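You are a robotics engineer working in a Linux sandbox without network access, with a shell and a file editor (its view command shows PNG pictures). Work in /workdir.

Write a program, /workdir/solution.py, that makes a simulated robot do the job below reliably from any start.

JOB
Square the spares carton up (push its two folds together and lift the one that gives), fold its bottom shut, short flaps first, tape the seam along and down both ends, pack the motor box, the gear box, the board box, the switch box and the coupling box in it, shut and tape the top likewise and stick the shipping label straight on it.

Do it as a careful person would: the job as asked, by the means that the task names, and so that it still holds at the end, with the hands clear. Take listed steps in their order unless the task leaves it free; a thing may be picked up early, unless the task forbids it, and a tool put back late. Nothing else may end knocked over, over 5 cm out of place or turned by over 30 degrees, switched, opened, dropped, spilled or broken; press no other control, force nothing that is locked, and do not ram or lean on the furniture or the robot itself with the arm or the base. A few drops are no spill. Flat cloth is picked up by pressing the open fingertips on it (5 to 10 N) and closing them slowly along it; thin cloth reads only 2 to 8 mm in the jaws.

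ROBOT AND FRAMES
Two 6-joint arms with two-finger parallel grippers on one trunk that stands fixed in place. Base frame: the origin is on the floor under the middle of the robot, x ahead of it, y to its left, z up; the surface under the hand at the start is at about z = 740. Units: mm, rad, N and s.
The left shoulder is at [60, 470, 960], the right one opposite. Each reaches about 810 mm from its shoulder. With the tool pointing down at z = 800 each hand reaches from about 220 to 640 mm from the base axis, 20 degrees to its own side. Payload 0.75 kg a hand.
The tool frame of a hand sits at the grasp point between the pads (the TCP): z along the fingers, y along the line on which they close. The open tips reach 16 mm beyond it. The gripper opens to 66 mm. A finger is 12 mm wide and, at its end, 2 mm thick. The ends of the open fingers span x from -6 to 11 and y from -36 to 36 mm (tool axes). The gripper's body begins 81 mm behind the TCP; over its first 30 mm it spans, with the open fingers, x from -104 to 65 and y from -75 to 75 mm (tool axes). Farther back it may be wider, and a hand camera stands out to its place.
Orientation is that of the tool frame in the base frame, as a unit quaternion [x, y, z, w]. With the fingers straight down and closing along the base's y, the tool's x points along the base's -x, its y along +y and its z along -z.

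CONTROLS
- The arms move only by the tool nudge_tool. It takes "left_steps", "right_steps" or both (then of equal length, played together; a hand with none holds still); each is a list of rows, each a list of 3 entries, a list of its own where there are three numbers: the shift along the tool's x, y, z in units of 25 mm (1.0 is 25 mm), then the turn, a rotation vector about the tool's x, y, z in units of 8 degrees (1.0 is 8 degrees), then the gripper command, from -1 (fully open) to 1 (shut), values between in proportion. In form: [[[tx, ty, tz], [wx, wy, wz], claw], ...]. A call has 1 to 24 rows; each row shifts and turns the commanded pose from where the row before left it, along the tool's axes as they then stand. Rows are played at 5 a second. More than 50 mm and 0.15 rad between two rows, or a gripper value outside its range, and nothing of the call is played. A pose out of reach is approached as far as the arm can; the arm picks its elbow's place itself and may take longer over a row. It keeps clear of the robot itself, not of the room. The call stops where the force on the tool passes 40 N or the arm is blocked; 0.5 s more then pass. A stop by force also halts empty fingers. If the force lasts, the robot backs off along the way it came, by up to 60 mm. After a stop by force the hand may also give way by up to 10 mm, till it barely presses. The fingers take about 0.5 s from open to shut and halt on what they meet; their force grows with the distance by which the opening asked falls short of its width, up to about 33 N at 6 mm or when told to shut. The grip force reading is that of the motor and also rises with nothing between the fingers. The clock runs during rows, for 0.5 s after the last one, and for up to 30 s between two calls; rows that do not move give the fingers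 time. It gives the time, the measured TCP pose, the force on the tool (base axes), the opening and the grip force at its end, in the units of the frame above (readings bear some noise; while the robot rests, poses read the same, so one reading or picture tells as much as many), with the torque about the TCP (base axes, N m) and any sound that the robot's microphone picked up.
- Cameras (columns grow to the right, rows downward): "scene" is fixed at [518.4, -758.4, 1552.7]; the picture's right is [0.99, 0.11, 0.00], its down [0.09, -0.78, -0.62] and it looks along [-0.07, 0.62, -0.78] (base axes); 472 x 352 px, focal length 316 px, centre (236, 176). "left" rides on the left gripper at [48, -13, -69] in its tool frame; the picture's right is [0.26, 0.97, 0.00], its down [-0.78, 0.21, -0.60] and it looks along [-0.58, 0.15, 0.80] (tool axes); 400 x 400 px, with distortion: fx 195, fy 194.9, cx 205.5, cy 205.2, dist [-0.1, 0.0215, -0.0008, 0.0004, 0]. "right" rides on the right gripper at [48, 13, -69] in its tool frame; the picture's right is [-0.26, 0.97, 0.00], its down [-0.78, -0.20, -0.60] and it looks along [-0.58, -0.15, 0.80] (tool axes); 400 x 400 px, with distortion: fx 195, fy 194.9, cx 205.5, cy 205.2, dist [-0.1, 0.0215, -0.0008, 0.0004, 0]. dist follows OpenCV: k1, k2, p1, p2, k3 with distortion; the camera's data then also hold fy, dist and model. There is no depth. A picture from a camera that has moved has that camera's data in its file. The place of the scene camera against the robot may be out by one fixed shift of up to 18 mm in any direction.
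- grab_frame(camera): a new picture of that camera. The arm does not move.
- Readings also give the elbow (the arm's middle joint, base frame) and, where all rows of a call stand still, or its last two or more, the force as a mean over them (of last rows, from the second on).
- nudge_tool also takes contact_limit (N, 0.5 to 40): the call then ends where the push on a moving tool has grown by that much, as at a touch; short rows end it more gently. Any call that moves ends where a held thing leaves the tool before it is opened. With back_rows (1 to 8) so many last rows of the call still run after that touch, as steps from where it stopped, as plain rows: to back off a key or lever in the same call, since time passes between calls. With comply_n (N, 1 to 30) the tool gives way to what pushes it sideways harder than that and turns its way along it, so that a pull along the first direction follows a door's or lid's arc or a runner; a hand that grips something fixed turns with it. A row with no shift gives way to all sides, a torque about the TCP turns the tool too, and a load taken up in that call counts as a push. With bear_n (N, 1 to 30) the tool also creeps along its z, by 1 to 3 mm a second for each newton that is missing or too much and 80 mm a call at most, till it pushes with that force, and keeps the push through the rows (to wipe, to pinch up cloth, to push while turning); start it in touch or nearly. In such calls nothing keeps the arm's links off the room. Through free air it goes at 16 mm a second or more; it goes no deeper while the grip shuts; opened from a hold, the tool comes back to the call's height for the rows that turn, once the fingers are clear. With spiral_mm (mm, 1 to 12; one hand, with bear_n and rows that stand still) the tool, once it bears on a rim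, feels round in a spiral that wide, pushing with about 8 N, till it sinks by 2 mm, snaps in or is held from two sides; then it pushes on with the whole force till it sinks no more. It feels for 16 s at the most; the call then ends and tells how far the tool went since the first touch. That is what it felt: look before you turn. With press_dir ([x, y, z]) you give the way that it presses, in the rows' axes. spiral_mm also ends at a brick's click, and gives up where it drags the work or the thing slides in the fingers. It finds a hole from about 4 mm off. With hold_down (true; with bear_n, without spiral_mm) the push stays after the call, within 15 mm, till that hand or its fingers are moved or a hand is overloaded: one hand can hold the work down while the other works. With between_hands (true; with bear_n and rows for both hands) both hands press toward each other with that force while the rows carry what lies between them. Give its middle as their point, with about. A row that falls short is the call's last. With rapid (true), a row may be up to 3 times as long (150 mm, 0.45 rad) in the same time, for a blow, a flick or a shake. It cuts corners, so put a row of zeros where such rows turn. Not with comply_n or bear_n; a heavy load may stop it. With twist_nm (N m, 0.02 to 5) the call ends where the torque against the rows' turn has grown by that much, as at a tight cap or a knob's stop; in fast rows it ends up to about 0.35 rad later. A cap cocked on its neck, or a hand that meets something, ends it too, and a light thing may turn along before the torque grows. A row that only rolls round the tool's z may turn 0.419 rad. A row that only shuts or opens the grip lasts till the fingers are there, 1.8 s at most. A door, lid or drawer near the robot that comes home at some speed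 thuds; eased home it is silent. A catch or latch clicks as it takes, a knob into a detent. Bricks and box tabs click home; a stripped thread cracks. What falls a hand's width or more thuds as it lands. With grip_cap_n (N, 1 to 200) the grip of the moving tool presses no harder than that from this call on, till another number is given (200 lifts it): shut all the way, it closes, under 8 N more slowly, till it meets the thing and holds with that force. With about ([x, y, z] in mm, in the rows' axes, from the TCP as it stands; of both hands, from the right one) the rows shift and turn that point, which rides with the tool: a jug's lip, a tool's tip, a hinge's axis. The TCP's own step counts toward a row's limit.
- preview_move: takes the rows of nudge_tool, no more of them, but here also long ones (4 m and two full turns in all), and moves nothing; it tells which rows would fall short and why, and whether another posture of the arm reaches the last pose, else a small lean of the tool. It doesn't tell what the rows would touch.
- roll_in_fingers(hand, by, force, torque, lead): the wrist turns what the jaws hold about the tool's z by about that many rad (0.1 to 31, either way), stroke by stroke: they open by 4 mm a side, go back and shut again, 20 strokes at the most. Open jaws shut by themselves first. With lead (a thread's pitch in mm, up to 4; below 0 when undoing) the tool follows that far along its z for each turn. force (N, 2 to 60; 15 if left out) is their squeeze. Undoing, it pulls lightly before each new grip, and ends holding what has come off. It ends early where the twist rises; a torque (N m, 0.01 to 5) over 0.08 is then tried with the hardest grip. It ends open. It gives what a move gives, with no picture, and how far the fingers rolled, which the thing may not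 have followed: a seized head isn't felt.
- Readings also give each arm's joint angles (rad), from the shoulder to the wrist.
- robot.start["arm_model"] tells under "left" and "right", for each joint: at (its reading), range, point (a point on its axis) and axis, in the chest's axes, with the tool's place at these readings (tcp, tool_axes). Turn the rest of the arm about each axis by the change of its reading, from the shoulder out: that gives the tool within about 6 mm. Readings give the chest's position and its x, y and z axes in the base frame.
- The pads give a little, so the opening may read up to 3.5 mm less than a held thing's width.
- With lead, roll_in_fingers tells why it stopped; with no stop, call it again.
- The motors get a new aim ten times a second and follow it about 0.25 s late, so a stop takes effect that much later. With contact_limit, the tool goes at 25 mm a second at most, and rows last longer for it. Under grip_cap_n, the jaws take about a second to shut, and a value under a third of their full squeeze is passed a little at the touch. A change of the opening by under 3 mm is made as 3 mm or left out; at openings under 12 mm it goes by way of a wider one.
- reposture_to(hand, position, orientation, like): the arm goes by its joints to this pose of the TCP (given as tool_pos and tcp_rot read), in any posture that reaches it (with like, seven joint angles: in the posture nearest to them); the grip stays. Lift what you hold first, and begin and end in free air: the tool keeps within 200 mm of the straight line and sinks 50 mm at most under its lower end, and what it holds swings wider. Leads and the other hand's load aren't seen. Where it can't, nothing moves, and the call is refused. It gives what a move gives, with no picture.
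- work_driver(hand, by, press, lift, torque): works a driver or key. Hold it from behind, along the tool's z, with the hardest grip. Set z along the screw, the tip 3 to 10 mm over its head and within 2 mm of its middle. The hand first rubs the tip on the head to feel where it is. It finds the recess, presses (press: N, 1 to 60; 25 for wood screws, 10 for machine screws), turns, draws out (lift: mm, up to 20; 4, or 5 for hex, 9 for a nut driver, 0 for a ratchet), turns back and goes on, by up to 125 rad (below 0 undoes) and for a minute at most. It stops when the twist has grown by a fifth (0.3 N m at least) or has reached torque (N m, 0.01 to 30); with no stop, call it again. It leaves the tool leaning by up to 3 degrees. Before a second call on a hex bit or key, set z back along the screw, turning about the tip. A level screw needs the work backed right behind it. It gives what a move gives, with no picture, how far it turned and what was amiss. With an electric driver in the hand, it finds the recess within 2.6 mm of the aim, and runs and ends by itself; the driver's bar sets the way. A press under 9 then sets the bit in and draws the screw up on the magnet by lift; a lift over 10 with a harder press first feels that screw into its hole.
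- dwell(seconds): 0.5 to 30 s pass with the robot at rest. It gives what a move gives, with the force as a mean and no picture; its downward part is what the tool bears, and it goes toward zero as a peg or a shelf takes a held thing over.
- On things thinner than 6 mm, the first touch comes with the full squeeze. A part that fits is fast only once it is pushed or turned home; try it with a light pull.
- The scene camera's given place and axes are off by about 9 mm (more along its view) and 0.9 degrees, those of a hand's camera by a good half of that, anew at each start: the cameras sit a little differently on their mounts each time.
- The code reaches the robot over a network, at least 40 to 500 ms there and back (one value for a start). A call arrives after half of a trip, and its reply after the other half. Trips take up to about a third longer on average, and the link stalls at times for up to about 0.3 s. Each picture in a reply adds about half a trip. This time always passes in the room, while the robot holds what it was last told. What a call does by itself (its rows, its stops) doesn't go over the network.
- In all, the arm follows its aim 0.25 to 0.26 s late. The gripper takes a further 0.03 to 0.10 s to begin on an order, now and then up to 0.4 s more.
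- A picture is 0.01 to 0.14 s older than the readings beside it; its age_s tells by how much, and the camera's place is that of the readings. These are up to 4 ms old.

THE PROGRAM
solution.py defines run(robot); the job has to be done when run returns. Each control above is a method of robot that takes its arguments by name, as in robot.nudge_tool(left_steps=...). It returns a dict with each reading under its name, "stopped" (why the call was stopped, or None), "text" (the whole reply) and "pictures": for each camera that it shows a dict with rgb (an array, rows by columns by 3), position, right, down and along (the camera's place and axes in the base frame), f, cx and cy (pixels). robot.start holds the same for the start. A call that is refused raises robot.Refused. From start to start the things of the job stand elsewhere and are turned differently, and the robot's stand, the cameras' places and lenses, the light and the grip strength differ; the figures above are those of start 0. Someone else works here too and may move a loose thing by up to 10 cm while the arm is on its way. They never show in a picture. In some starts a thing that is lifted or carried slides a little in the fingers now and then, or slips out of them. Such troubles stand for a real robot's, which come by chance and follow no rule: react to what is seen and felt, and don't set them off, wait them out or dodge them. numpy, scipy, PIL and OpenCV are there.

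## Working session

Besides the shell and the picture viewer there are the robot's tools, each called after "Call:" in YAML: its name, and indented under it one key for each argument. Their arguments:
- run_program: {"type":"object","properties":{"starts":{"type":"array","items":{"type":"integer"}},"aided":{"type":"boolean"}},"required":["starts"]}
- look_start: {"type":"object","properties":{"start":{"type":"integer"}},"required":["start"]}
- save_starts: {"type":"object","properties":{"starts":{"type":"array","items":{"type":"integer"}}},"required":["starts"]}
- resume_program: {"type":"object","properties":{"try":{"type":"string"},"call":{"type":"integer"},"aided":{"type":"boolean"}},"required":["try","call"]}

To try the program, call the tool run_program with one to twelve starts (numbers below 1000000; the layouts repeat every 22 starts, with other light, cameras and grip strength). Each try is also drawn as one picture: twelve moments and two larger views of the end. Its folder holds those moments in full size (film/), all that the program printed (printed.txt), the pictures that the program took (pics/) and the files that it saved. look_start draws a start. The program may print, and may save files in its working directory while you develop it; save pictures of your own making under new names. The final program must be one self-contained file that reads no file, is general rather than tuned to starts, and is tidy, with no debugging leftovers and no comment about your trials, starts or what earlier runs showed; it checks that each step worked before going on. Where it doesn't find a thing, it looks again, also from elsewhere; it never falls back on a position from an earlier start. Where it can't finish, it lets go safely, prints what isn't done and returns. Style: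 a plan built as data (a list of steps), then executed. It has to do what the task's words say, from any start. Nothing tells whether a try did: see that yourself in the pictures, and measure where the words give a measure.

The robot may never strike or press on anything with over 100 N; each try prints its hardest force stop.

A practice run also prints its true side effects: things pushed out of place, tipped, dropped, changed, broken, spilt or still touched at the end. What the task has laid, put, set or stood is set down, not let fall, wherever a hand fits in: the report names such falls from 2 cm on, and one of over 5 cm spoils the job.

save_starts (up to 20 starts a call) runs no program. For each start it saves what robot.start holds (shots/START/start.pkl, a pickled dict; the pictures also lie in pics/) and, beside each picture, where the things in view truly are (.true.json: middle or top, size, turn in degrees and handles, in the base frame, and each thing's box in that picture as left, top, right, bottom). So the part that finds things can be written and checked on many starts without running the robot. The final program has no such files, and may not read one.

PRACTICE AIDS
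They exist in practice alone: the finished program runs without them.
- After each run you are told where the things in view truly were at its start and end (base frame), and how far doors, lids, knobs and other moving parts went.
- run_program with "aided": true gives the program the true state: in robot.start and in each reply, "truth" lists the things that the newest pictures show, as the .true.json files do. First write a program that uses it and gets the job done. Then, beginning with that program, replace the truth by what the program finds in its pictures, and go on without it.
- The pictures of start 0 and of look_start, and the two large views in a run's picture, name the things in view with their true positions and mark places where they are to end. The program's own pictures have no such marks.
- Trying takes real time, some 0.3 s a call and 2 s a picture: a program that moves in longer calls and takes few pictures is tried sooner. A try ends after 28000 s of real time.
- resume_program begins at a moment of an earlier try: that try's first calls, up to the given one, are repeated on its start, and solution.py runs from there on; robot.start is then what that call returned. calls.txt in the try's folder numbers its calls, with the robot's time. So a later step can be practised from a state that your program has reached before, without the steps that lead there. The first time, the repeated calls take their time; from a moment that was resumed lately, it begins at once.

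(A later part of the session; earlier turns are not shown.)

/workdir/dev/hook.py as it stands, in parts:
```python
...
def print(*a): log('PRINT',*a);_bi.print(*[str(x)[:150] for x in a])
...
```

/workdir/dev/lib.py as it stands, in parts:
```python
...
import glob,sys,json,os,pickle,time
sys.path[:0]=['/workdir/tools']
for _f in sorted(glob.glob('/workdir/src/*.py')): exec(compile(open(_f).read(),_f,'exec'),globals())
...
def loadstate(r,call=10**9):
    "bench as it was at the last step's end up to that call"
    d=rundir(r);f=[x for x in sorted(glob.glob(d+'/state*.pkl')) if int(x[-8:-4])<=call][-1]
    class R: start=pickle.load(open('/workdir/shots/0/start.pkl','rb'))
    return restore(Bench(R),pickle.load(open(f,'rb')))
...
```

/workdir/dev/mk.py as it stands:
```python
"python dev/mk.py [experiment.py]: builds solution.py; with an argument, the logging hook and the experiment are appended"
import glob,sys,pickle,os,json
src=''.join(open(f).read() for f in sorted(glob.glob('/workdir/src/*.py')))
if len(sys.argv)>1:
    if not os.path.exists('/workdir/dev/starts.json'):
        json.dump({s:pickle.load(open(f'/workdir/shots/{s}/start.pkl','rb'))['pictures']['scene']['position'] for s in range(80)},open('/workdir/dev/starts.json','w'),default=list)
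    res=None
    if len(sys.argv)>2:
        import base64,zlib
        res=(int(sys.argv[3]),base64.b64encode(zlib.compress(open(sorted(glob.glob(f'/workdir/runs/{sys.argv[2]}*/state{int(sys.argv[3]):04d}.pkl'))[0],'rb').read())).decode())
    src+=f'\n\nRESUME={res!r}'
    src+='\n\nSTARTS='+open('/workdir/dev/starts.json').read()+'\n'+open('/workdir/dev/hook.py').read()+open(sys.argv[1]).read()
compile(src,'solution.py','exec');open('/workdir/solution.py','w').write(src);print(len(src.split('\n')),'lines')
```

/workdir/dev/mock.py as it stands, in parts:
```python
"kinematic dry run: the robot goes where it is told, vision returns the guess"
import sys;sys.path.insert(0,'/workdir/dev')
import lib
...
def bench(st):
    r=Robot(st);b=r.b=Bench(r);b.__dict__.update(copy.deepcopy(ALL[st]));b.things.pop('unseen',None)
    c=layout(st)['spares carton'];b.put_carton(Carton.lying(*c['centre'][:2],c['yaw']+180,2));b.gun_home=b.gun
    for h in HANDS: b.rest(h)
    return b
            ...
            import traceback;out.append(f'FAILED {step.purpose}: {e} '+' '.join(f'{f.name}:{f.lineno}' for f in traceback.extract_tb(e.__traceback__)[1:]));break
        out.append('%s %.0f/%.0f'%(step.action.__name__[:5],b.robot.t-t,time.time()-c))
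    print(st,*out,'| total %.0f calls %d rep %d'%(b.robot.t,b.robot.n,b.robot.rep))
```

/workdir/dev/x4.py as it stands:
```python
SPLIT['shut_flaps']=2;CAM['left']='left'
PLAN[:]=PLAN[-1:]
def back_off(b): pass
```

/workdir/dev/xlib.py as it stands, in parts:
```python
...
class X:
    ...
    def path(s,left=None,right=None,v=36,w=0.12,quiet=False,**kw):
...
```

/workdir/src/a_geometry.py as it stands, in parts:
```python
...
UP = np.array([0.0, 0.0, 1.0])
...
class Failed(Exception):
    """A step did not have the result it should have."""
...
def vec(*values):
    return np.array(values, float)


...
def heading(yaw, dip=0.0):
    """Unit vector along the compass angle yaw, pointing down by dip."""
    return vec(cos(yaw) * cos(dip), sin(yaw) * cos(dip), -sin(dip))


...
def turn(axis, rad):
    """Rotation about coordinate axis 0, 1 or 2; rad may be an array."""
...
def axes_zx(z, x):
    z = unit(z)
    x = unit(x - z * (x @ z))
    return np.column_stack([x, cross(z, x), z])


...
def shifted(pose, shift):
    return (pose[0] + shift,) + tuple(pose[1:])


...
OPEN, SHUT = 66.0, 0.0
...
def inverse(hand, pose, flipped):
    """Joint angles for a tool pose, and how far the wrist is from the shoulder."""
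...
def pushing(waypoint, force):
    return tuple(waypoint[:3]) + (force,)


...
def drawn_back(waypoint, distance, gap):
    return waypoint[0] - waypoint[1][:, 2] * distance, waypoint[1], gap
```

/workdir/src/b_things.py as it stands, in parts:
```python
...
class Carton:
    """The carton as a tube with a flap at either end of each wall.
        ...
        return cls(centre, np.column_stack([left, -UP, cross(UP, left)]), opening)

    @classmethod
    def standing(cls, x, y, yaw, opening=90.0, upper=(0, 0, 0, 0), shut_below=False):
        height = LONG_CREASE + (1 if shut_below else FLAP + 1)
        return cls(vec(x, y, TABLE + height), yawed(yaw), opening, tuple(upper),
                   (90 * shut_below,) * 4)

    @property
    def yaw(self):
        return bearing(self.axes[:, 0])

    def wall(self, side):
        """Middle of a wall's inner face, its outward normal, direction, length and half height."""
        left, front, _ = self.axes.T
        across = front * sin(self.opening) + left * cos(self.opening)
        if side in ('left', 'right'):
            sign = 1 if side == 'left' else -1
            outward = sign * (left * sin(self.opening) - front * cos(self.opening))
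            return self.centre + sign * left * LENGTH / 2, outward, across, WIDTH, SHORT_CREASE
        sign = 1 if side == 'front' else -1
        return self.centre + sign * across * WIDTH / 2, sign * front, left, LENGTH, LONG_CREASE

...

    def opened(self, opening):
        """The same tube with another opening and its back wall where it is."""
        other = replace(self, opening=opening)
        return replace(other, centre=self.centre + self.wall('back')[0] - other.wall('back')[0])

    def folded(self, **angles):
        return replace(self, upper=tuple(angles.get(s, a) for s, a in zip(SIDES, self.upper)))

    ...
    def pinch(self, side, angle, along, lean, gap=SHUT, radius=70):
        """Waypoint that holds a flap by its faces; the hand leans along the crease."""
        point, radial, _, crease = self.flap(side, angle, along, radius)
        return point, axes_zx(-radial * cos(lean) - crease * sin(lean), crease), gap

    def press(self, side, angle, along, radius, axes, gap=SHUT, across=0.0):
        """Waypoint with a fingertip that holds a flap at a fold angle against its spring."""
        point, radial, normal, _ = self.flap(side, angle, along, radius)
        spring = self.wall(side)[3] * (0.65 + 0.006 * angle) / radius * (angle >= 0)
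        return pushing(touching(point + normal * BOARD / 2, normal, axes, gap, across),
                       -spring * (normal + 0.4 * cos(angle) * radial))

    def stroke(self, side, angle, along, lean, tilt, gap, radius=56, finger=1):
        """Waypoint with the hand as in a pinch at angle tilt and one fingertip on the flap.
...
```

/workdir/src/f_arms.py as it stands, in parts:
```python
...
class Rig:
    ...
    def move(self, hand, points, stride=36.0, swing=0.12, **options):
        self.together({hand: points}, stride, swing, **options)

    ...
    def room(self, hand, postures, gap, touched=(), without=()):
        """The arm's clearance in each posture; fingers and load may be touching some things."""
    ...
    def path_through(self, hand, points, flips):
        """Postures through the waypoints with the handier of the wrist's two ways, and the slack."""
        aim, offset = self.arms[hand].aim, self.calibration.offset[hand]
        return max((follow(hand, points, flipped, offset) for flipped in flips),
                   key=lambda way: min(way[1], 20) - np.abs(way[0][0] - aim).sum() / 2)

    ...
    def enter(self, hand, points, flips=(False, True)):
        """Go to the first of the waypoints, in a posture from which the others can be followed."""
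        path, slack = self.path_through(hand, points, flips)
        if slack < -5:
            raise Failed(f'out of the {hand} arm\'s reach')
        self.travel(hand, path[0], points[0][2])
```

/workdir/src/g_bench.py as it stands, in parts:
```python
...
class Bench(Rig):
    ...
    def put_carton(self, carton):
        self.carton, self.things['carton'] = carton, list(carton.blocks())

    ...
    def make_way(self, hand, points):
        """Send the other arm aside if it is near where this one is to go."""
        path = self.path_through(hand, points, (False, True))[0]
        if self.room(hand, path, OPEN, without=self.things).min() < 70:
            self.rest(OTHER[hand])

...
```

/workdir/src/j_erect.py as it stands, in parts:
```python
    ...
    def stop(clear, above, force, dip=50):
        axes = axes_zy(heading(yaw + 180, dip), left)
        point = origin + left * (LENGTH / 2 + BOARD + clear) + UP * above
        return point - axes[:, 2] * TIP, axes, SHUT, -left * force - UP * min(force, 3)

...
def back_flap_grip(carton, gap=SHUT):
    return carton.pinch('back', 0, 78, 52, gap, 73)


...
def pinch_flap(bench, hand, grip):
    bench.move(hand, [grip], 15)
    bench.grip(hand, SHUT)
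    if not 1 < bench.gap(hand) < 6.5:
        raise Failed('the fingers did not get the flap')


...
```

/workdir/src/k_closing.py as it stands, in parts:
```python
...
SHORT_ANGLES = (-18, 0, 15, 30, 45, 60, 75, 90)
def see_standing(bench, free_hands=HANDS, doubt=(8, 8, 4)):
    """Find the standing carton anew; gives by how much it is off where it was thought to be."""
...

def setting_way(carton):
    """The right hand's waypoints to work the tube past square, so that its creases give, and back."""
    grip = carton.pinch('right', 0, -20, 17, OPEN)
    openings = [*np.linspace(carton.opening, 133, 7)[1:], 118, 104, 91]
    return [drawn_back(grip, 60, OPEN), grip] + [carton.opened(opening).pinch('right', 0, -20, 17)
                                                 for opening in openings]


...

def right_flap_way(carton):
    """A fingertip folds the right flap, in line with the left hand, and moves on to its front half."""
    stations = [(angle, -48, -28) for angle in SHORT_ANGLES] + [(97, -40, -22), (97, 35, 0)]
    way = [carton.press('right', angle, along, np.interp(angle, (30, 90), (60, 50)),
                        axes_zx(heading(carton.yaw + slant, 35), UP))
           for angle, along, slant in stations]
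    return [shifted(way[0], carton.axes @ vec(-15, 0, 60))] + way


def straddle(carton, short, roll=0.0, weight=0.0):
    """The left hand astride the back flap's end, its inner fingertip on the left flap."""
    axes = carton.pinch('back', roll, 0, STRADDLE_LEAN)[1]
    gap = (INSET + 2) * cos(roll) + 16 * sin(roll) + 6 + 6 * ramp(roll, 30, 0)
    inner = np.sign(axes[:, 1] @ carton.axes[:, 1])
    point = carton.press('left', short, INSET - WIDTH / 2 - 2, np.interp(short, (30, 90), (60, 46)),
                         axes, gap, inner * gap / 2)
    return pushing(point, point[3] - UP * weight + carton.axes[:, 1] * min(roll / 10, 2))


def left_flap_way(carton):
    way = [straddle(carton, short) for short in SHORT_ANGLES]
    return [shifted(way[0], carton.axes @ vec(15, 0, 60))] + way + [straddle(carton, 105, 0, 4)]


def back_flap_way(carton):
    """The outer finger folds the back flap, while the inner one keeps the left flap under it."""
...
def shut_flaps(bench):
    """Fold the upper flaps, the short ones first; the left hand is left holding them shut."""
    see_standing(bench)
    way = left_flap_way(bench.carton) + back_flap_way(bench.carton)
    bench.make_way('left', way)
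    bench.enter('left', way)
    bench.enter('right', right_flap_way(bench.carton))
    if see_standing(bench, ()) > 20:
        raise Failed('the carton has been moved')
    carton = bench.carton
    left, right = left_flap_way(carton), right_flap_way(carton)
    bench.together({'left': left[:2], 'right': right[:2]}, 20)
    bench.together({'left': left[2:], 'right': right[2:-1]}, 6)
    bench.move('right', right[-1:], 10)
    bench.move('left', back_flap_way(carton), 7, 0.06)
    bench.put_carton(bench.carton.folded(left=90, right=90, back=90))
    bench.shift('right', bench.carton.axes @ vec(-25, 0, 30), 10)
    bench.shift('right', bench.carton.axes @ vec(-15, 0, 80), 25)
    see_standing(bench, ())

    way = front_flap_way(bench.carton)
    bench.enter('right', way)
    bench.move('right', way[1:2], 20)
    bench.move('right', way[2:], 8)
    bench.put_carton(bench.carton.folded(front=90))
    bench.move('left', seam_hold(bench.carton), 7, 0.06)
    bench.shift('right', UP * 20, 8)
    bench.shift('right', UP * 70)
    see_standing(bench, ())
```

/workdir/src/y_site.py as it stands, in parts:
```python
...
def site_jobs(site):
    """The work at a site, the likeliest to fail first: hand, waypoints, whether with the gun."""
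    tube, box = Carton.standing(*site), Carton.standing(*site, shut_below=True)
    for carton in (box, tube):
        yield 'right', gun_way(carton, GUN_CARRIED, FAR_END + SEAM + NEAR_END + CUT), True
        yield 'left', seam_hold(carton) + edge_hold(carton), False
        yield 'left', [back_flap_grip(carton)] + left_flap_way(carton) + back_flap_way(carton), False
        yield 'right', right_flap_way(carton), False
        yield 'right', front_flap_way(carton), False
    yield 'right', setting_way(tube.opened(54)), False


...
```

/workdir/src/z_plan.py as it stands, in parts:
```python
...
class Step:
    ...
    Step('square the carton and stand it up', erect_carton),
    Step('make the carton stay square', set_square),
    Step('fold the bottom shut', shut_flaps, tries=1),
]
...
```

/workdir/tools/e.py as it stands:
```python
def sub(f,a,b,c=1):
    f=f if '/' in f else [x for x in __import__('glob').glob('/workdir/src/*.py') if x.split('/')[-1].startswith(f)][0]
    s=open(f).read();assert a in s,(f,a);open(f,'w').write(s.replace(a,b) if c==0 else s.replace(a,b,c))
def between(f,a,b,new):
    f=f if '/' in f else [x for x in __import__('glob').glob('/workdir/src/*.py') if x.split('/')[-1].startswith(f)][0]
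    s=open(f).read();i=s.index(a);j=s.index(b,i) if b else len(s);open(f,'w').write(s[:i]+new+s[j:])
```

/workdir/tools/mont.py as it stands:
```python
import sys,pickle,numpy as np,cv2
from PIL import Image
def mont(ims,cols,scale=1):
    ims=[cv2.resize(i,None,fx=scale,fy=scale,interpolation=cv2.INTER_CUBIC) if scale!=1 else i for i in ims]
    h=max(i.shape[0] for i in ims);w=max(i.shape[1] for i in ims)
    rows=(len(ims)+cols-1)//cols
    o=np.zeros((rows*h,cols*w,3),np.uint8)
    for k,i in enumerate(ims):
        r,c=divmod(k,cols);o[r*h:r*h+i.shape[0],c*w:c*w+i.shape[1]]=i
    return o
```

View /workdir/v/a.png

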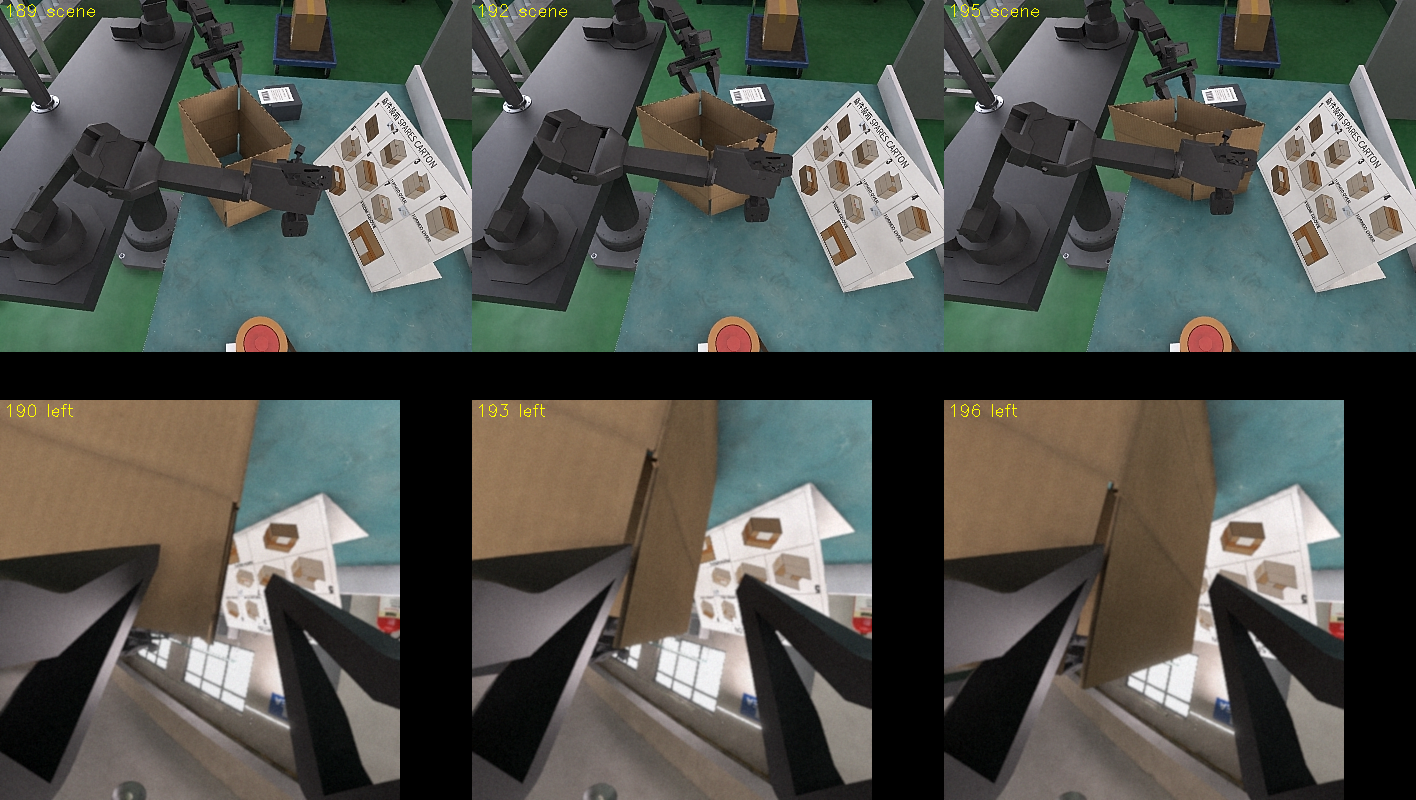

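```bash
cd /workdir && dev/p 067 170 | sed -n 18,70p; grep -rhoE "(left|right)B [0-9]+" runs/*/log.txt | awk '{print $2}' | sort -n | uniq -c | tail -5; grep -l "flap" runs/0[1-6]*/printed.txt | wc -l; grep -rn "155\|13[05]" dev/e[12][0-9].py dev/e[3-9].py dev/e3[0-3].py dev/cl.py | cut -c1-160 | head -20
```

```text
    snap 187:  [374, -241, 878] y-58.0 t90; backW 91; leftB -6; leftW 89; rightW 89
#188 t374 shut_flaps:1903 | r lag(-1,0,0) r0 g2.5 F(0,0,-9) est(1,0,-9) rd16
    snap 189:  [373, -242, 876] y-58.0 t90; backW 91; leftB -6; leftW 89; rightB 9; rightW 89
#190 t376 shut_flaps:1903 | r lag(1,3,-2) r0 g2.5 F(0,0,-9) est(1,0,-7) rd16
    snap 191:  [375, -241, 876] y-58.0 t90; backW 91; leftB -5; leftW 89; rightB 36; rightW 89
#192 t378 shut_flaps:1903 | r lag(1,3,-3) r1 g2.5 F(0,0,-8) est(-1,-1,-6) rd12
    snap 193:  [375, -241, 876] y-58.0 t90; backW 91; leftB -5; leftW 89; rightB 52; rightW 89
#194 t380 shut_flaps:1905 | l lag(1,0,0) r0 g44.2 F(0,0,0) est(0,0,1) rd4
    snap 195:  [371, -243, 876] y-56.0 t90; backW 92; leftW 88; rightB 52; rightW 88
#197 t383 shut_flaps:1905 | l lag(2,0,-2) r0 g44.2 F(0,0,0) est(-1,1,1) rd16
    snap 198:  [370, -244, 876] y-56.0 t90; backW 93; leftW 87; rightB 53; rightW 87
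#200 t386 shut_flaps:1908 | l lag(-1,0,0) r0 g50.1 F(0,0,0) est(1,-1,0) rd4
    snap 201:  [370, -244, 876] y-56.0 t90; backW 93; leftW 87; rightB 53; rightW 87
#203 t388 shut_flaps:1909 | l lag(0,2,-5) r1 g50.1 F(1,-2,-1) est(0,-1,-1) rd19
    snap 204:  [368, -249, 879] y-54.0 t90; backB -4; backW 95; leftB 7; leftW 85; rightB 54; rightW 85
#206 t391 shut_flaps:1909 | l lag(-5,0,-3) r1 g50.4 F(1,-1,-3) est(3,-3,-3) rd25
    snap 207:  [361, -262, 883] y-48.0 t89; backB -13; backW 101; leftB 14; leftW 79; rightB 55; rightW 79
#209 t394 shut_flaps:1909 | l lag(-5,-2,5) r1 g50.4 F(0,0,-4) est(4,-4,-6) rd25
    snap 210:  [359, -262, 882] y-48.0 t89; backB -15; backT -2; backW 102; frontB -6; leftB 34; leftW 78; rightB 56; rightW 78
#212 t396 shut_flaps:1909 | l lag(-6,-2,12) r1 g50.4 F(0,0,-4) est(7,-8,-9) rd21
    snap 213:  [358, -262, 880] y-47.0 t90; backB -16; backT -2; backW 103; frontB -7; leftB 38; leftW 77; rightB 56; rightW 77
#215 t399 shut_flaps:1910 | r lag(11,-18,3) r2 g35.0 F(0,1,-3) est(-5,5,-2) rd7
    snap 216:  [359, -263, 876] y-47.0 t90; backB -14; backT -2; backW 103; frontB -8; leftB 38; leftW 77; rightB 51; rightW 77
#217 t403 shut_flaps:1910 | r lag(21,-17,21) r4 g48.7 F(0,0,-3) est(-4,5,-11) rd16
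    snap 218:  [355, -267, 876] y-47.0 t90; backB -18; backT -6; backW 103; frontB -8; leftB 38; leftW 77; rightB 58; rightW 77
#219 t406 shut_flaps:1910 | r lag(17,-12,24) r4 g0.0 F(0,0,-3) est(-5,4,-14) rd21
    snap 220:  [354, -269, 876] y-48.0 t90; backB -26; backT -7; backW 103; frontB -8; leftB 38; leftW 77; rightB 67; rightW 77
#221 t409 shut_flaps:1910 | r lag(16,-11,21) r4 g0.0 F(0,0,-11) est(-6,3,-19) rd30
    snap 222:  [354, -269, 876] y-48.0 t90; backB -31; backT -7; backW 102; frontB -7; leftB 38; leftW 78; rightB 70; rightW 78
#223 t412 shut_flaps:1911 | l lag(-2,0,10) r10 g44.0 F(0,0,-4) est(3,-3,-3) rd23
    snap 224:  [355, -269, 875] y-49.0 t89; backB -20; backW 100; frontB -8; leftB 49; leftW 80; rightB 68; rightW 80
#226 t416 shut_flaps:1911 | l lag(22,15,22) r7 g49.0 F(0,0,-2) est(-4,-1,-4) rd20
    snap 227:  [372, -260, 875] y-58.0 t90; backB 7; backW 90; leftB 66; leftW 90; rightB 71; rightW 90
#229 STOP ['shut_flaps:1912'] stopped in row 8 (left hand): the held thing left the tool; the commanded pose i [-5.  12.6  0.4]
PRINT trouble in "fold the bottom shut": stopped in row 8 (left hand): the held thing left the tool; the commanded pose is now the measured one
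#230 t422 back_off:2052 | l lag(-3,-1,17) r2 g36.1 F(0,0,0) est(1,0,-6) rd18
#233 t430 back_off:2052 | r lag(5,-12,26) r3 g30.2 F(0,0,0) est(-2,4,-14) rd21
   cpu 1 site [ 452.6 -194.1  119.6]
MARK 234
PRINT not done: fold the bottom shut
      7 104
     11 105
      4 106
      5 107
      4 108
0
dev/e15.py:17:    h='left';t=x.seen['spares carton back bottom flap'];c=V(465,-135,740)
dev/e15.py:34:    st=[both(-25),both(0),both(20),both(40),both(60),both(75),both(90),both(105),both(120),both(135)]
dev/e16.py:20:    st=[both(a) for a in(-25,0,20,40,60,75,90,105,120,135)]
dev/e17.py:35:    standup(x,V(465,-135,740),125);x.pic('scene');x.carton();x.mark('held');B=lbox(x);d,l=B.d,B.l;h='right'
dev/e17.py:38:    st=[F(-25,62,-22),F(0,62,-22),F(15,62,-22),F(30,62,-22),F(45,55,-22),F(60,45,-20),F(75,25,-12),F(90,0,-3,62,-5),F(110,0,0,55,0),F(130,0,0,50,0
dev/e18.py:38:    st=[F(10,20,-15),F(30,20,-15),F(50,20,-15),F(70,10,-10),F(90,0,-3,62,-5),F(110,0,0,55,0),F(130,0,0,50,0),F(150,0,0,45,0),F(170,0,0,45,0)]
dev/e19.py:27:    x.grip('left',-.5,quiet=True);x.rel('left',-x.cmd['left'][1][:,2]*70);x.rel('left',[0,130,0]);x.pic('scene');x.carton();B=Box(x);d,l=B.d,B.l;h
dev/e20.py:36:    x.grip('left',-.5,quiet=True);x.rel('left',-x.cmd['left'][1][:,2]*70);x.rel('left',[0,130,0]);x.pic('scene');x.carton();B=Box(x);d,l=B.d,B.l;h
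dev/e27.py:56:    for i,s in enumerate(((-138,135,73),(-126,135,74),(-120,135,74),(-114,135,74),(-108,135,74),(-108,160,73),(-112,182,70),(-105,182,64),(-90,178
dev/e28.py:60:    for i,s in enumerate(((30,178,50),(100,178,40),(122,176,32),(122,160,30,-15),(118,135,28,-12),(118,108,28,-12),(118,108,38,-12),(118,108,48,-1
dev/e3.py:11:    tip=V(*t['centre'])+T@G@V(135,-40,0)
dev/e9.py:14:    st=[gun([560,-300,900],180,40),gun([560,-300,770],180,40),gun([400,-300,770],180,40),gun([400,-300,770],180,90),gun([400,-300,770],180,135)]
dev/e30.py:58:    for i,s in enumerate(((114,176,34),(118,170,30,-16),(112,160,28,-14),(106,150,28,-12),(104,135,28,-12),(104,120,28,-12))):
dev/e32.py:60:    for i,s in enumerate(((150,115,30),(150,115,30,rot(d,25)),(150,115,30,rot(d,-25)),(150,115,35),(150,115,35,rot(Z,-25)),(150,115,35),(145,85,35
```

```bash
cd /workdir && cat > /tmp/t21.py <<'E'
import sys;sys.path.insert(0,'/workdir/dev')
from lib import *
b=loadstate('070_start0',183)
res=[]
sites=[(452,-194,120,False),(452,-194,126,True),(430,-180,114,False),(470,-210,118,True)]
AS=SHORT_ANGLES+(105,)
def way(c,dy,dip,roll,al):
    z=heading(c.yaw+dy,dip);axes=axes_zx(z,UP)@turn(2,np.radians(roll))
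    W=[c.press('right',a,al,60,axes) for a in AS]
    return [shifted(W[0],c.axes@vec(-15,0,60))]+W
for dy,dip,roll,al in itertools.product((0,-7,-15),(25,30,35,45),(0,45,-45,90,-90),(30,)):
    sl=[];rm=[]
    for s in sites:
        c=Carton.standing(*s[:3],shut_below=s[3]);W=way(c,dy,dip,roll,al)
        q,k=b.path_through('right',W,(False,True));sl.append(k)
        if s==sites[0]:
            fl=q[0][4]<0
            for w,a in zip(W,(0,0)+AS[1:]):
                b.put_carton(c.folded(right=a));rm.append(b.room('right',inverse('right',w,fl)[0],0,['carton'],('arm',)))
    res.append((round(min(min(sl),2*min(rm))),dy,dip,roll,np.round(sl),np.round(rm),fl))
for r in sorted(res,key=lambda r:-r[0])[:8]: print(r)
for al,lean in ((78,52),(70,40),(60,30),(70,60)):
  out=[]
  for s in sites:
    c=Carton.standing(*s[:3],shut_below=s[3]);b.put_carton(c);g=c.pinch('front',0,al,lean,44,73)
    q,k=b.path_through('left',[drawn_back(g,70,44),g],(False,True));out.append((round(k),round(b.room('left',q,44,['carton'],('arm',)).min())))
  print(al,lean,out)
E
python /tmp/t21.py
```

```text
(41, -7, 35, 90, array([45., 41., 54., 63.]), array([109.,  89.,  75.,  70.,  56.,  42.,  31.,  25.,  23.,  22.]), np.False_)
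(39, -7, 30, 90, array([41., 39., 59., 62.]), array([108.,  92.,  77.,  72.,  57.,  45.,  35.,  29.,  24.,  22.]), np.False_)
(36, -7, 25, 90, array([36., 37., 65., 58.]), array([108.,  95.,  79.,  74.,  60.,  48.,  39.,  30.,  26.,  21.]), np.False_)
(35, -7, 25, 0, array([37., 36., 69., 58.]), array([107.,  82.,  69.,  68.,  51.,  37.,  27.,  20.,  18.,  19.]), np.False_)
(27, 0, 45, 90, array([32., 33., 54., 53.]), array([108.,  81.,  65.,  72.,  58.,  43.,  30.,  19.,  14.,  15.]), np.False_)
(26, -15, 30, 90, array([44., 60., 53., 80.]), array([110.,  90.,  75.,  65.,  52.,  40.,  29.,  20.,  14.,  13.]), np.False_)
(25, -7, 30, 0, array([41., 38., 74., 61.]), array([108.,  79.,  67.,  66.,  49.,  34.,  22.,  15.,  13.,  14.]), np.False_)
(25, -15, 25, 90, array([48., 59., 61., 83.]), array([110.,  93.,  77.,  67.,  54.,  42.,  30.,  21.,  16.,  13.]), np.False_)
78 52 [(34, 33), (39, 33), (65, 33), (35, 33)]
70 40 [(-10, 29), (-1, 26), (20, 26), (-6, 26)]
60 30 [(-52, 45), (-41, 42), (-23, 30), (-47, 49)]
70 60 [(39, 26), (35, 26), (18, 26), (4, 26)]
```

```bash
cd /workdir && python - <<'E'
import sys;sys.path.insert(0,'/workdir/tools')
from e import *
between('k_closing','def right_flap_way(carton):','def straddle(','''def front_flap_grip(carton, gap=SHUT):
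    return carton.pinch('front', 0, 78, 52, gap, 73)


def right_flap_way(carton):
    """A fingertip folds the right flap by its front half, and bears on it at the crease's stop."""
    axes = axes_zx(heading(carton.yaw - 5, 38), UP) @ turn(2, np.pi / 2)
    way = [carton.press('right', angle, 31, 60, axes) for angle in SHORT_ANGLES + (105,)]
    return ([shifted(way[0], carton.axes @ vec(-15, 0, 60))] + way[:-1]
            + [pushing(way[-1], way[-1][3] - UP * 7)])


''')
between('k_closing',"    way = left_flap_way(bench.carton) + back_flap_way(bench.carton)","    bench.move('left', back_flap_way(carton), 7, 0.06)","""    hold = front_flap_grip(bench.carton, OPEN)
    way = [drawn_back(hold, 70, OPEN), hold] + left_flap_way(bench.carton) + back_flap_way(bench.carton)
    bench.make_way('left', way)
    bench.enter('left', way)
    bench.enter('right', right_flap_way(bench.carton))
    if see_standing(bench, ()) > 20:
        raise Failed('the carton has been moved')
    hold, way = front_flap_grip(bench.carton, OPEN), right_flap_way(bench.carton)
    pinch_flap(bench, 'left', hold)
    bench.move('left', [pushing(front_flap_grip(bench.carton), -UP * 6)], 8)
    bench.move('right', way[1:2], 20)
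    bench.move('right', way[2:], 7)
    bench.put_carton(bench.carton.opened(90, 'front').folded(right=105))
    bench.move('left', [drawn_back(hold, 0, 44)] * 2 + [drawn_back(hold, 75, 44)], 20)
    see_standing(bench, ())
    carton, way = bench.carton, left_flap_way(bench.carton)
    bench.move('left', way[:2], 25)
    bench.move('left', way[2:], 7)
""")
between('b_things',"    def opened(self, opening):","    def folded(",'''    def opened(self, opening, kept='back'):
        """The same tube with another opening and one wall where it is."""
        other = replace(self, opening=opening)
        return replace(other, centre=self.centre + self.wall(kept)[0] - other.wall(kept)[0])

''')
sub('y_site',"[back_flap_grip(carton)] + left_flap_way","[front_flap_grip(carton)] + left_flap_way")
E
python dev/mk.py dev/x4.py 070_start0 183
```

```text
2241 lines
```

Call:
resume_program:
  try: "070_start0"
  call: 183
  aided: true

```text
start 0: the program ran to its end; ended at 457 s after 72 calls; force stops 0; side effects: none; picture: runs/073_start0/film.png
truly, at the start (base frame, mm): spares carton middle [420.0, -255.0, 742.0], turned -71.0 degrees; motor box middle [376.0, -40.0, 763.0], turned -94.0 degrees; spares carton inside top [378.0, -269.0, 828.0], turned -71.0 degrees; gear box middle [441.0, 102.0, 756.0], turned 21.0 degrees; board box middle [501.0, -26.0, 751.0], turned -78.0 degrees; switch box middle [379.0, 196.0, 753.0], turned 48.0 degrees; coupling box middle [593.0, -156.0, 755.0], turned 106.0 degrees; shipping label middle [557.0, 163.0, 815.0], turned -75.0 degrees; spares carton left bottom flap middle [323.0, -251.0, 749.0], turned to 0.0 degrees (shut 90.0, open 0.0); spares carton left wall middle [408.0, -221.0, 749.0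], turned to 2.0 degrees (shut 90.0, open 0.0); spares carton front bottom flap middle [331.0, -286.0, 742.0], turned to 0.0 degrees (shut 90.0, open 0.0); spares carton left top flap middle [493.0, -192.0, 749.0], turned to 0.0 degrees (shut 90.0, open 0.0); spares carton front top flap middle [508.0, -223.0, 742.0], turned to 0.0 degrees (shut 90.0, open 0.0); spares carton back bottom flap middle [388.0, -446.0, 752.0], turned to 0.0 degrees (shut 90.0, open 0.0); spares carton back wall middle [476.0, -415.0, 752.0], turned to 178.0 degrees (shut 90.0, open 0.0); label feeder middle [582.0, 169.0, 777.0], turned -75.0 degrees
truly, at the end (base frame, mm): spares carton middle [297.0, -213.0, 876.0], turned -31.0 degrees; spares carton inside top [342.0, -139.0, 921.0], turned -31.0 degrees; shipping label middle [557.0, 163.0, 815.0], turned -75.0 degrees; spares carton right bottom flap middle [479.0, -243.0, 966.0], turned to 1.3 degrees (shut 90.0, open 0.0); spares carton left wall middle [274.0, -116.0, 876.0], turned to 53.1 degrees (shut 90.0, open 0.0); spares carton left bottom flap middle [274.0, -117.0, 966.0], turned to 1.3 degrees (shut 90.0, open 0.0); spares carton back wall middle [457.0, -147.0, 876.0], turned to 126.9 degrees (shut 90.0, open 0.0); spares carton back bottom flap middle [457.0, -147.0, 970.0], turned to -0.3 degrees (shut 90.0, open 0.0); spares carton left top flap middle [273.0, -115.0, 787.0], turned to -1.3 degrees (shut 90.0, open 0.0); spares carton right wall middle [480.0, -244.0, 876.0], turned to 53.1 degrees (shut 90.0, open 0.0); spares carton front bottom flap middle [296.0, -214.0, 970.0], turned to -1.3 degrees (shut 90.0, open 0.0); spares carton back top flap middle [456.0, -147.0, 783.0], turned to 0.7 degrees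 (shut 90.0, open 0.0); spares carton front top flap middle [297.0, -212.0, 783.0], turned to 1.6 degrees (shut 90.0, open 0.0); spares carton right top flap middle [480.0, -244.0, 787.0], turned to -0.1 degrees (shut 90.0, open 0.0); label feeder middle [582.0, 169.0, 777.0], turned -75.0 degrees; leaflet middle [848.0, -249.0, 873.0], turned -72.0 degrees
truly, parts that move: spares carton left bottom flap turns from 90 (shut) to 0 (open) degrees: 0 at the start, -1.5 to 11.5 on the way, 1.3 at the end; spares carton left wall turns from 90 (shut) to 0 (open) degrees: 2 at the start, 2 to 130.5 on the way, 53.1 at the end; spares carton front bottom flap turns from 90 (shut) to 0 (open) degrees: 0 at the start, -5.3 to 1.2 on the way, -1.3 at the end; spares carton left top flap turns from 90 (shut) to 0 (open) degrees: 0 at the start, -1.4 to 0 on the way, -1.3 at the end; spares carton front top flap turns from 90 (shut) to 0 (open) degrees: 0 at the start, 0 to 5 on the way, 1.6 at the end; spares carton back bottom flap turns from 90 (shut) to 0 (open) degrees: 0 at the start, -0.3 to 0 on the way, -0.3 at the end; spares carton back wall turns from 90 (shut) to 0 (open) degrees: 178 at the start, 50.5 to 178 on the way, 126.9 at the end; spares carton right bottom flap turns from 90 (shut) to 0 (open) degrees: -0.2 at the start, -0.2 to 9.2 on the way, 1.3 at the end
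trouble in "fold the bottom shut": the carton does not show where or as it should be
not done: fold the bottom shut
```

```bash
cd /workdir && dev/p 073 200
```

```text
/workdir/runs/073_start0
START 0
resumed; lags [array([ 1.3,  0.7, -2.5]), array([ 0.5, -1.7,  2.6])]
== fold the bottom shut () call 183 t378
  #184 see [ 450.3 -195.3  126.    87. ] -> [ 450.3 -195.2  126.1   87. ] front [ 377.4 -242.8  877.5] | truth  [373, -244, 876] y-54.0 t90; backW 94; frontT 2; leftW 86; rightW 86
  #188 see [ 450.3 -195.2  126.1   87. ] -> [ 451.6 -195.1  127.    85.1] front [ 378.  -241.5  877.5] | truth  [373, -244, 876] y-54.0 t90; backW 94; frontT 2; leftW 86; rightW 86
#189 t392 pinch_flap:1792 shut_flaps:1934 | l lag(0,1,0) r0 g66.1 F(0,0,0) est(0,0,0) rd20
    snap 190:  [373, -243, 876] y-54.0 t90; backW 94; frontT 2; leftW 86; rightW 86
#192 t394 grip:1141 pinch_flap:1793 | l lag(1,-1,1) r0 g2.5 F(0,0,0) est(0,1,0) rd7
#193 t395 shut_flaps:1935 | l lag(1,-1,1) r0 g2.5 F(0,0,-6) est(0,1,-6) rd11
    snap 194:  [373, -243, 876] y-54.0 t90; backW 96; frontT 2; leftW 84; rightW 84
#196 t398 shut_flaps:1936 | r lag(2,-1,4) r1 g0.0 F(0,0,0) est(0,1,-1) rd14
    snap 197:  [373, -243, 876] y-54.0 t90; backW 96; leftW 84; rightW 84
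#198 t400 shut_flaps:1937 | r lag(2,-3,1) r0 g0.0 F(-1,2,-1) est(-1,2,-1) rd17
    snap 199:  [374, -243, 876] y-54.0 t90; backW 91; leftW 89; rightB 8; rightW 89
#200 t403 shut_flaps:1937 | r lag(7,-10,-1) r1 g0.0 F(-1,1,-2) est(-3,4,-3) rd19
    snap 201:  [373, -244, 877] y-54.0 t90; backW 70; leftW 110; rightB 9; rightW 110
#202 t406 shut_flaps:1937 | r lag(3,-4,-3) r1 g0.0 F(0,0,-3) est(-1,1,-1) rd5
    snap 203:  [369, -246, 877] y-55.0 t89; backW 50; leftW 130; rightB 3; rightW 130
#204 t408 shut_flaps:1937 | r lag(3,-8,-18) r2 g0.0 F(0,0,-11) est(-1,1,-1) rd5
    snap 205:  [370, -245, 876] y-55.0 t90; frontT 3; leftW 130; rightW 130
#206 t410 shut_flaps:1939 | l lag(1,-1,-1) r1 g44.5 F(0,0,0) est(-2,3,1) rd10
    snap 207:  [345, -232, 876] y-49.0 t90; leftW 106; rightW 106
#209 t413 shut_flaps:1939 | l lag(-1,1,-2) r0 g44.5 F(0,0,0) est(-1,2,-1) rd17
    snap 210:  [301, -191, 876] y-48.0 t90; backW 95; leftW 85; rightW 85
  #216 see [ 447.5 -189.1  127.    90. ] -> [ 375.7 -139.8  130.7   96.1] front [ 309.7 -196.5  877.5] | truth  [301, -191, 876] y-48.0 t90; backW 95; leftW 85; rightW 85
#217 t420 shut_flaps:1942 | l lag(0,1,-1) r0 g50.4 F(0,0,0) est(0,0,0) rd5
    snap 218:  [301, -191, 876] y-48.0 t90; backW 95; leftW 85; rightW 85
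#220 t423 shut_flaps:1943 | l lag(0,1,-5) r0 g50.4 F(1,-1,-1) est(-2,3,0) rd11
    snap 221:  [301, -191, 876] y-48.0 t90; backW 101; leftW 79; rightW 79
#223 t426 shut_flaps:1943 | l lag(0,4,-11) r1 g50.4 F(1,-1,-3) est(-1,2,0) rd12
    snap 224:  [302, -191, 876] y-49.0 t90; backW 112; leftW 68; rightW 68
#226 t428 shut_flaps:1943 | l lag(0,4,-14) r2 g50.4 F(0,0,-4) est(-2,2,1) rd5
    snap 227:  [302, -190, 876] y-49.0 t90; backW 116; leftW 64; rightW 64
#229 t431 shut_flaps:1943 | l lag(-1,11,-31) r4 g50.4 F(0,1,-9) est(-3,3,1) rd4
    snap 230:  [302, -190, 876] y-49.0 t90; backW 116; leftW 64; rightW 64
#232 t435 shut_flaps:1944 | l lag(-13,-1,-28) r3 g47.3 F(-2,-1,-9) est(-1,2,0) rd11
    snap 233:  [302, -190, 876] y-49.0 t90; backW 116; leftW 64; rightW 64
#235 t438 shut_flaps:1944 | l lag(-16,-11,-3) r3 g41.4 F(-2,-1,-6) est(0,2,-3) rd14
    snap 236:  [286, -191, 876] y-43.0 t88; backW 127; frontB -5; frontT 5; leftB 12; leftW 53; rightW 53
#238 t442 shut_flaps:1944 | l lag(-6,-3,-12) r1 g38.4 F(-1,-1,-4) est(-2,3,0) rd9
    snap 239:  [297, -215, 880] y-31.0 t89; backW 127; frontT 2; leftW 53; rightW 53
#241 t446 shut_flaps:1944 | l lag(-3,5,-19) r2 g44.5 F(0,0,-5) est(-2,2,0) rd14
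    snap 242:  [295, -216, 878] y-30.0 t90; backW 128; frontT 2; leftW 52; rightW 52
#244 t449 shut_flaps:1944 | l lag(-5,10,-33) r5 g0.0 F(0,0,-10) est(0,-1,-1) rd10
    snap 245:  [297, -213, 876] y-31.0 t90; backW 127; frontT 2; leftW 53; rightW 53
#247 t451 shut_flaps:1946 | r lag(1,-2,-10) r1 g0.0 F(0,0,0) est(0,0,3) rd5
    snap 248:  [297, -213, 876] y-31.0 t90; backW 127; frontT 2; leftW 53; rightW 53
#249 t454 shut_flaps:1947 | r lag(1,-2,-1) r0 g0.0 F(0,0,0) est(0,1,0) rd5
    snap 250:  [297, -213, 876] y-31.0 t90; backW 127; frontT 2; leftW 53; rightW 53
  #255 see FAILED guess [ 375.7 -139.8  130.7   90. ] | truth  [297, -213, 876] y-31.0 t90; backW 127; frontT 2; leftW 53; rightW 53
PRINT trouble in "fold the bottom shut": the carton does not show where or as it should be
   cpu 3 site [ 452.6 -194.1  119.6]
MARK 255
PRINT not done: fold the bottom shut
```

```bash
cd /workdir && cat > /tmp/t22.py <<'E'
import sys;sys.path.insert(0,'/workdir/dev')
from lib import *
b=loadstate('070_start0',183)
sites=[(452,-194,120,False),(452,-194,126,True),(430,-180,114,False),(470,-210,118,True)]
res=[]
for al,lean,cam,end in itertools.product((-50,-40,-30,-20),(0,10,17,25,35),(0,1),(55,62)):
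    sl=[];rm=[]
    for s in sites:
        c=Carton.standing(*s[:3],shut_below=s[3]);AS=(0,20,40,end)
        b.arms['left'].aim=b.path_through('left',[back_flap_grip(c)],(False,))[0][0];b.arms['left'].gap=0
        W=[c.pinch('right',a,al,lean,0,75) for a in AS];W=[(w[0],w[1]@turn(2,np.pi*cam),0) for w in W]
        W=[drawn_back(W[0],60,44)]+W
        q,k=b.path_through('right',W,(False,True));sl.append(k)
        if s==sites[0]:
            fl=q[0][4]<0
            for w,a in zip(W,(0,)+AS):
                b.put_carton(c.folded(right=a));rm.append(b.room('right',inverse('right',w,fl)[0],14,['carton']))
    res.append((round(min(min(sl),2*min(rm))),al,lean,cam,end,np.round(sl),np.round(rm),fl))
for e in (55,62):
  for r in sorted([r for r in res if r[4]==e],key=lambda r:-r[0])[:8]: print(r)
E
python /tmp/t22.py
```

```text
(30, -20, 25, 0, 55, array([118., 106., 125., 111.]), array([73., 24., 21., 15., 15.]), np.False_)
(23, -30, 25, 0, 55, array([110., 109., 125., 114.]), array([74., 24., 24., 24., 12.]), np.False_)
(22, -50, 35, 0, 55, array([114.,  62., 114.,  66.]), array([56., 11., 11., 11., 11.]), np.False_)
(22, -40, 35, 0, 55, array([111.,  58., 112.,  63.]), array([54., 11., 11., 11., 11.]), np.False_)
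(22, -30, 35, 0, 55, array([109.,  55., 110.,  60.]), array([53., 11., 11., 11., 11.]), np.False_)
(16, -20, 35, 0, 55, array([106.,  52., 108.,  57.]), array([54., 11.,  9.,  8.,  8.]), np.False_)
(11, -40, 25, 0, 55, array([102., 112., 126., 116.]), array([76., 24., 24., 24.,  6.]), np.False_)
(8, -20, 17, 0, 55, array([ 84., 114., 107., 114.]), array([88., 34., 33., 22.,  4.]), np.False_)
(8, -20, 25, 0, 62, array([118., 106., 125., 111.]), array([73., 24., 21., 15.,  4.]), np.False_)
(-6, -50, 35, 0, 62, array([114.,  62., 114.,  66.]), array([56., 11., 11., 11., -3.]), np.False_)
(-6, -30, 25, 0, 62, array([110., 109., 125., 107.]), array([74., 24., 24., 24., -3.]), np.False_)
(-7, -40, 35, 0, 62, array([111.,  58., 112.,  63.]), array([54., 11., 11., 11., -4.]), np.False_)
(-15, -30, 35, 0, 62, array([109.,  55., 110.,  60.]), array([53., 11., 11., 11., -7.]), np.False_)
(-17, -20, 17, 0, 62, array([ 84., 108., 107., 100.]), array([88., 34., 33., 22., -9.]), np.False_)
(-19, -40, 25, 0, 62, array([102., 110., 126., 102.]), array([ 76.,  24.,  24.,  24., -10.]), np.False_)
(-23, -20, 35, 0, 62, array([106.,  52., 108.,  57.]), array([ 54.,  11.,   9.,   8., -11.]), np.False_)
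```

```bash
cd /workdir && python - <<'E'
import sys;sys.path.insert(0,'/workdir/tools')
from e import *
between('k_closing','def setting_way(carton):','def straddle(','''def right_flap_way(carton):
    """The right hand pinches its short flap, squares the tube by it and folds the flap half way.

    An open tube is worked well past square first, so that its creases give and it stays square.
    """
    def grip(opening, angle=0, gap=SHUT):
        return carton.opened(opening).pinch('right', angle, -30, 27, gap, 75)

    square = 90 if carton.shut_below else 91
    openings = [] if carton.shut_below else [*np.linspace(carton.opening, 132, 7)[1:], 118, 104, square]
    first = grip(carton.opening, 0, OPEN)
    return ([drawn_back(first, 60, OPEN), first] + [grip(opening) for opening in openings]
            + [pushing(grip(square, angle), -UP * force)
               for angle, force in ((0, 7), (10, 9), (24, 9), (39, 9), (54, 7))])


def right_hold_way(carton):
    """The outer fingertip strokes the flap down to its stop, and moves to its front half."""
    way = [carton.stroke('right', *station) for station in (
        (58, -37, 27, 52, 12, 59), (68, -37, 27, 42, 28, 53), (80, -37, 27, 25, 46, 47),
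        (92, -37, 27, 8, 56, 44), (105, -35, 24, -12, 50, 46), (105, -20, 18, -32, 20, 52),
        (105, 32, 8, -48, SHUT, 58))]
    return way + [pushing(way[-1], way[-1][3] - UP * 7)]


''')
between('k_closing',"    hold = front_flap_grip(bench.carton, OPEN)","    carton, way = bench.carton, left_flap_way(bench.carton)","""    hold, square = back_flap_grip(bench.carton, OPEN), bench.carton.opened(90)
    way = [drawn_back(hold, 70, OPEN), hold] + left_flap_way(square) + back_flap_way(square)
    bench.make_way('left', way)
    bench.enter('left', way)
    bench.enter('right', right_flap_way(bench.carton) + right_hold_way(square))
    if see_standing(bench, ()) > 20:
        raise Failed('the carton has been moved')
    hold, way = back_flap_grip(bench.carton, OPEN), right_flap_way(bench.carton)
    pinch_flap(bench, 'left', hold)
    bench.move('left', [pushing(back_flap_grip(bench.carton), -UP * 6)], 8)
    pinch_flap(bench, 'right', way[1])
    bench.move('right', way[2:-4], 12, 0.07)
    bench.move('right', way[-4:], 7, 0.07)
    bench.put_carton(bench.carton.opened(90).folded(right=105))
    bench.move('right', right_hold_way(bench.carton), 7, 0.07)
    bench.move('left', [drawn_back(hold, 0, 44)] * 2 + [drawn_back(hold, 75, 44)], 20)
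    see_standing(bench, ())
""")
between('b_things',"    def opened(self, opening, kept='back'):","    def folded(",'''    def opened(self, opening):
        """The same tube with another opening and its back wall where it is."""
        other = replace(self, opening=opening)
        return replace(other, centre=self.centre + self.wall('back')[0] - other.wall('back')[0])

''')
sub('b_things',"    def wall(self, side):","    @property\n    def shut_below(self):\n        return any(self.lower)\n\n    def wall(self, side):")
sub('y_site',"[front_flap_grip(carton)] + left_flap_way","[back_flap_grip(carton)] + left_flap_way")
sub('y_site',"right_flap_way(carton), False","""(right_flap_way(carton.opened(54 if carton is tube else 90))
                        + right_hold_way(carton)), False""")
sub('y_site',"""
    yield 'right', setting_way(tube.opened(54)), False""","")
sub('z_plan',"    Step('make the carton stay square', set_square),\n","")
E
cat > /tmp/t20.py <<'E'
import sys;sys.path.insert(0,'/workdir/dev')
from lib import *
b=loadstate('066_start0',169);c=b.carton;sq=c.opened(90)
def rooms(h,W,cs):
    out=[]
    for w,cc in zip(W,cs):
        b.put_carton(cc);q,sl=b.path_through(h,[w],(False,))
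        out.append('%.0f/%.0f'%(b.room(h,q,w[2],['carton'],('arm',))[0],sl))
    print(h,*out)
W=right_hold_way(sq);rooms('right',W,[sq.folded(right=a) for a in (58,68,80,92,105,105,105,105)])
rooms('right',W[-1:]*4,[sq.folded(right=100,back=a) for a in (30,50,70,90)])
print(b.path_through('right',right_flap_way(c)+W,(False,))[1])
E
python /tmp/t20.py; python dev/mk.py dev/x4.py 066_start0 169
```

```text
right 13/151 14/148 25/139 30/123 27/135 12/117 -12/125 -12/125
right -12/125 -12/125 -12/125 -12/125
58.836758968341655
2227 lines
```

Call:
resume_program:
  try: "066_start0"
  call: 169
  aided: true

```text
start 0: the program ran to its end; ended at 457 s after 89 calls; force stops 0; side effects: sc carton is still touched; picture: runs/074_start0/film.png
truly, at the start (base frame, mm): spares carton middle [420.0, -255.0, 742.0], turned -71.0 degrees; motor box middle [376.0, -40.0, 763.0], turned -94.0 degrees; spares carton inside top [378.0, -269.0, 828.0], turned -71.0 degrees; gear box middle [441.0, 102.0, 756.0], turned 21.0 degrees; board box middle [501.0, -26.0, 751.0], turned -78.0 degrees; switch box middle [379.0, 196.0, 753.0], turned 48.0 degrees; coupling box middle [593.0, -156.0, 755.0], turned 106.0 degrees; shipping label middle [557.0, 163.0, 815.0], turned -75.0 degrees; spares carton left bottom flap middle [323.0, -251.0, 749.0], turned to 0.0 degrees (shut 90.0, open 0.0); spares carton left wall middle [408.0, -221.0, 749.0], turned to 2.0 degrees (shut 90.0, open 0.0); spares carton front bottom flap middle [331.0, -286.0, 742.0], turned to 0.0 degrees (shut 90.0, open 0.0); spares carton left top flap middle [493.0, -192.0, 749.0], turned to 0.0 degrees (shut 90.0, open 0.0); spares carton front top flap middle [508.0,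 -223.0, 742.0], turned to 0.0 degrees (shut 90.0, open 0.0); spares carton back bottom flap middle [388.0, -446.0, 752.0], turned to 0.0 degrees (shut 90.0, open 0.0); spares carton back wall middle [476.0, -415.0, 752.0], turned to 178.0 degrees (shut 90.0, open 0.0); label feeder middle [582.0, 169.0, 777.0], turned -75.0 degrees
truly, at the end (base frame, mm): spares carton middle [460.0, -261.0, 916.0], turned -66.0 degrees; spares carton inside top [548.0, -222.0, 933.0], turned -66.0 degrees; shipping label middle [557.0, 163.0, 815.0], turned -75.0 degrees; spares carton front bottom flap middle [486.0, -249.0, 1006.0], turned to 1.5 degrees (shut 90.0, open 0.0); spares carton left wall middle [487.0, -120.0, 891.0], turned to 86.7 degrees (shut 90.0, open 0.0); spares carton left top flap middle [463.0, -131.0, 805.0], turned to -0.8 degrees (shut 90.0, open 0.0); spares carton left bottom flap middle [512.0, -110.0, 977.0], turned to 1.2 degrees (shut 90.0, open 0.0); spares carton right bottom flap middle [590.0, -297.0, 949.0], turned to 69.4 degrees (shut 90.0, open 0.0); spares carton right wall middle [588.0, -342.0, 891.0], turned to 86.7 degrees (shut 90.0, open 0.0); spares carton front top flap middle [436.0, -272.0, 826.0], turned to 1.2 degrees (shut 90.0, open 0.0); spares carton back bottom flap middle [642.0, -189.0, 954.0], turned to -2.7 degrees (shut 90.0, open 0.0); spares carton back wall middle [615.0, -201.0, 865.0], turned to 93.3 degrees (shut 90.0, open 0.0); spares carton right top flap middle [564.0, -353.0, 805.0], turned to -0.3 degrees (shut 90.0, open 0.0); label feeder middle [582.0, 169.0, 777.0], turned -75.0 degrees; leaflet middle [848.0, -249.0, 873.0], turned -72.0 degrees; red tape gun middle [524.0, -646.0, 769.0], turned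 10.0 degrees
truly, parts that move: spares carton left bottom flap turns from 90 (shut) to 0 (open) degrees: 0 at the start, -7.8 to 8.4 on the way, 1.2 at the end; spares carton left wall turns from 90 (shut) to 0 (open) degrees: 2 at the start, 2 to 129.8 on the way, 86.7 at the end; spares carton front bottom flap turns from 90 (shut) to 0 (open) degrees: 0 at the start, -4.3 to 1.7 on the way, 1.5 at the end; spares carton left top flap turns from 90 (shut) to 0 (open) degrees: 0 at the start, -1.4 to 0 on the way, -0.8 at the end; spares carton front top flap turns from 90 (shut) to 0 (open) degrees: 0 at the start, 0 to 4.6 on the way, 1.2 at the end; spares carton back bottom flap turns from 90 (shut) to 0 (open) degrees: 0 at the start, -5.3 to 0.6 on the way, -2.7 at the end; spares carton back wall turns from 90 (shut) to 0 (open) degrees: 178 at the start, 50 to 178 on the way, 93.3 at the end; spares carton right bottom flap turns from 90 (shut) to 0 (open) degrees: -0 at the start, -0.4 to 114.5 on the way, 69.4 at the end
trouble in "fold the bottom shut": the left arm cannot follow its way
not done: fold the bottom shut
```

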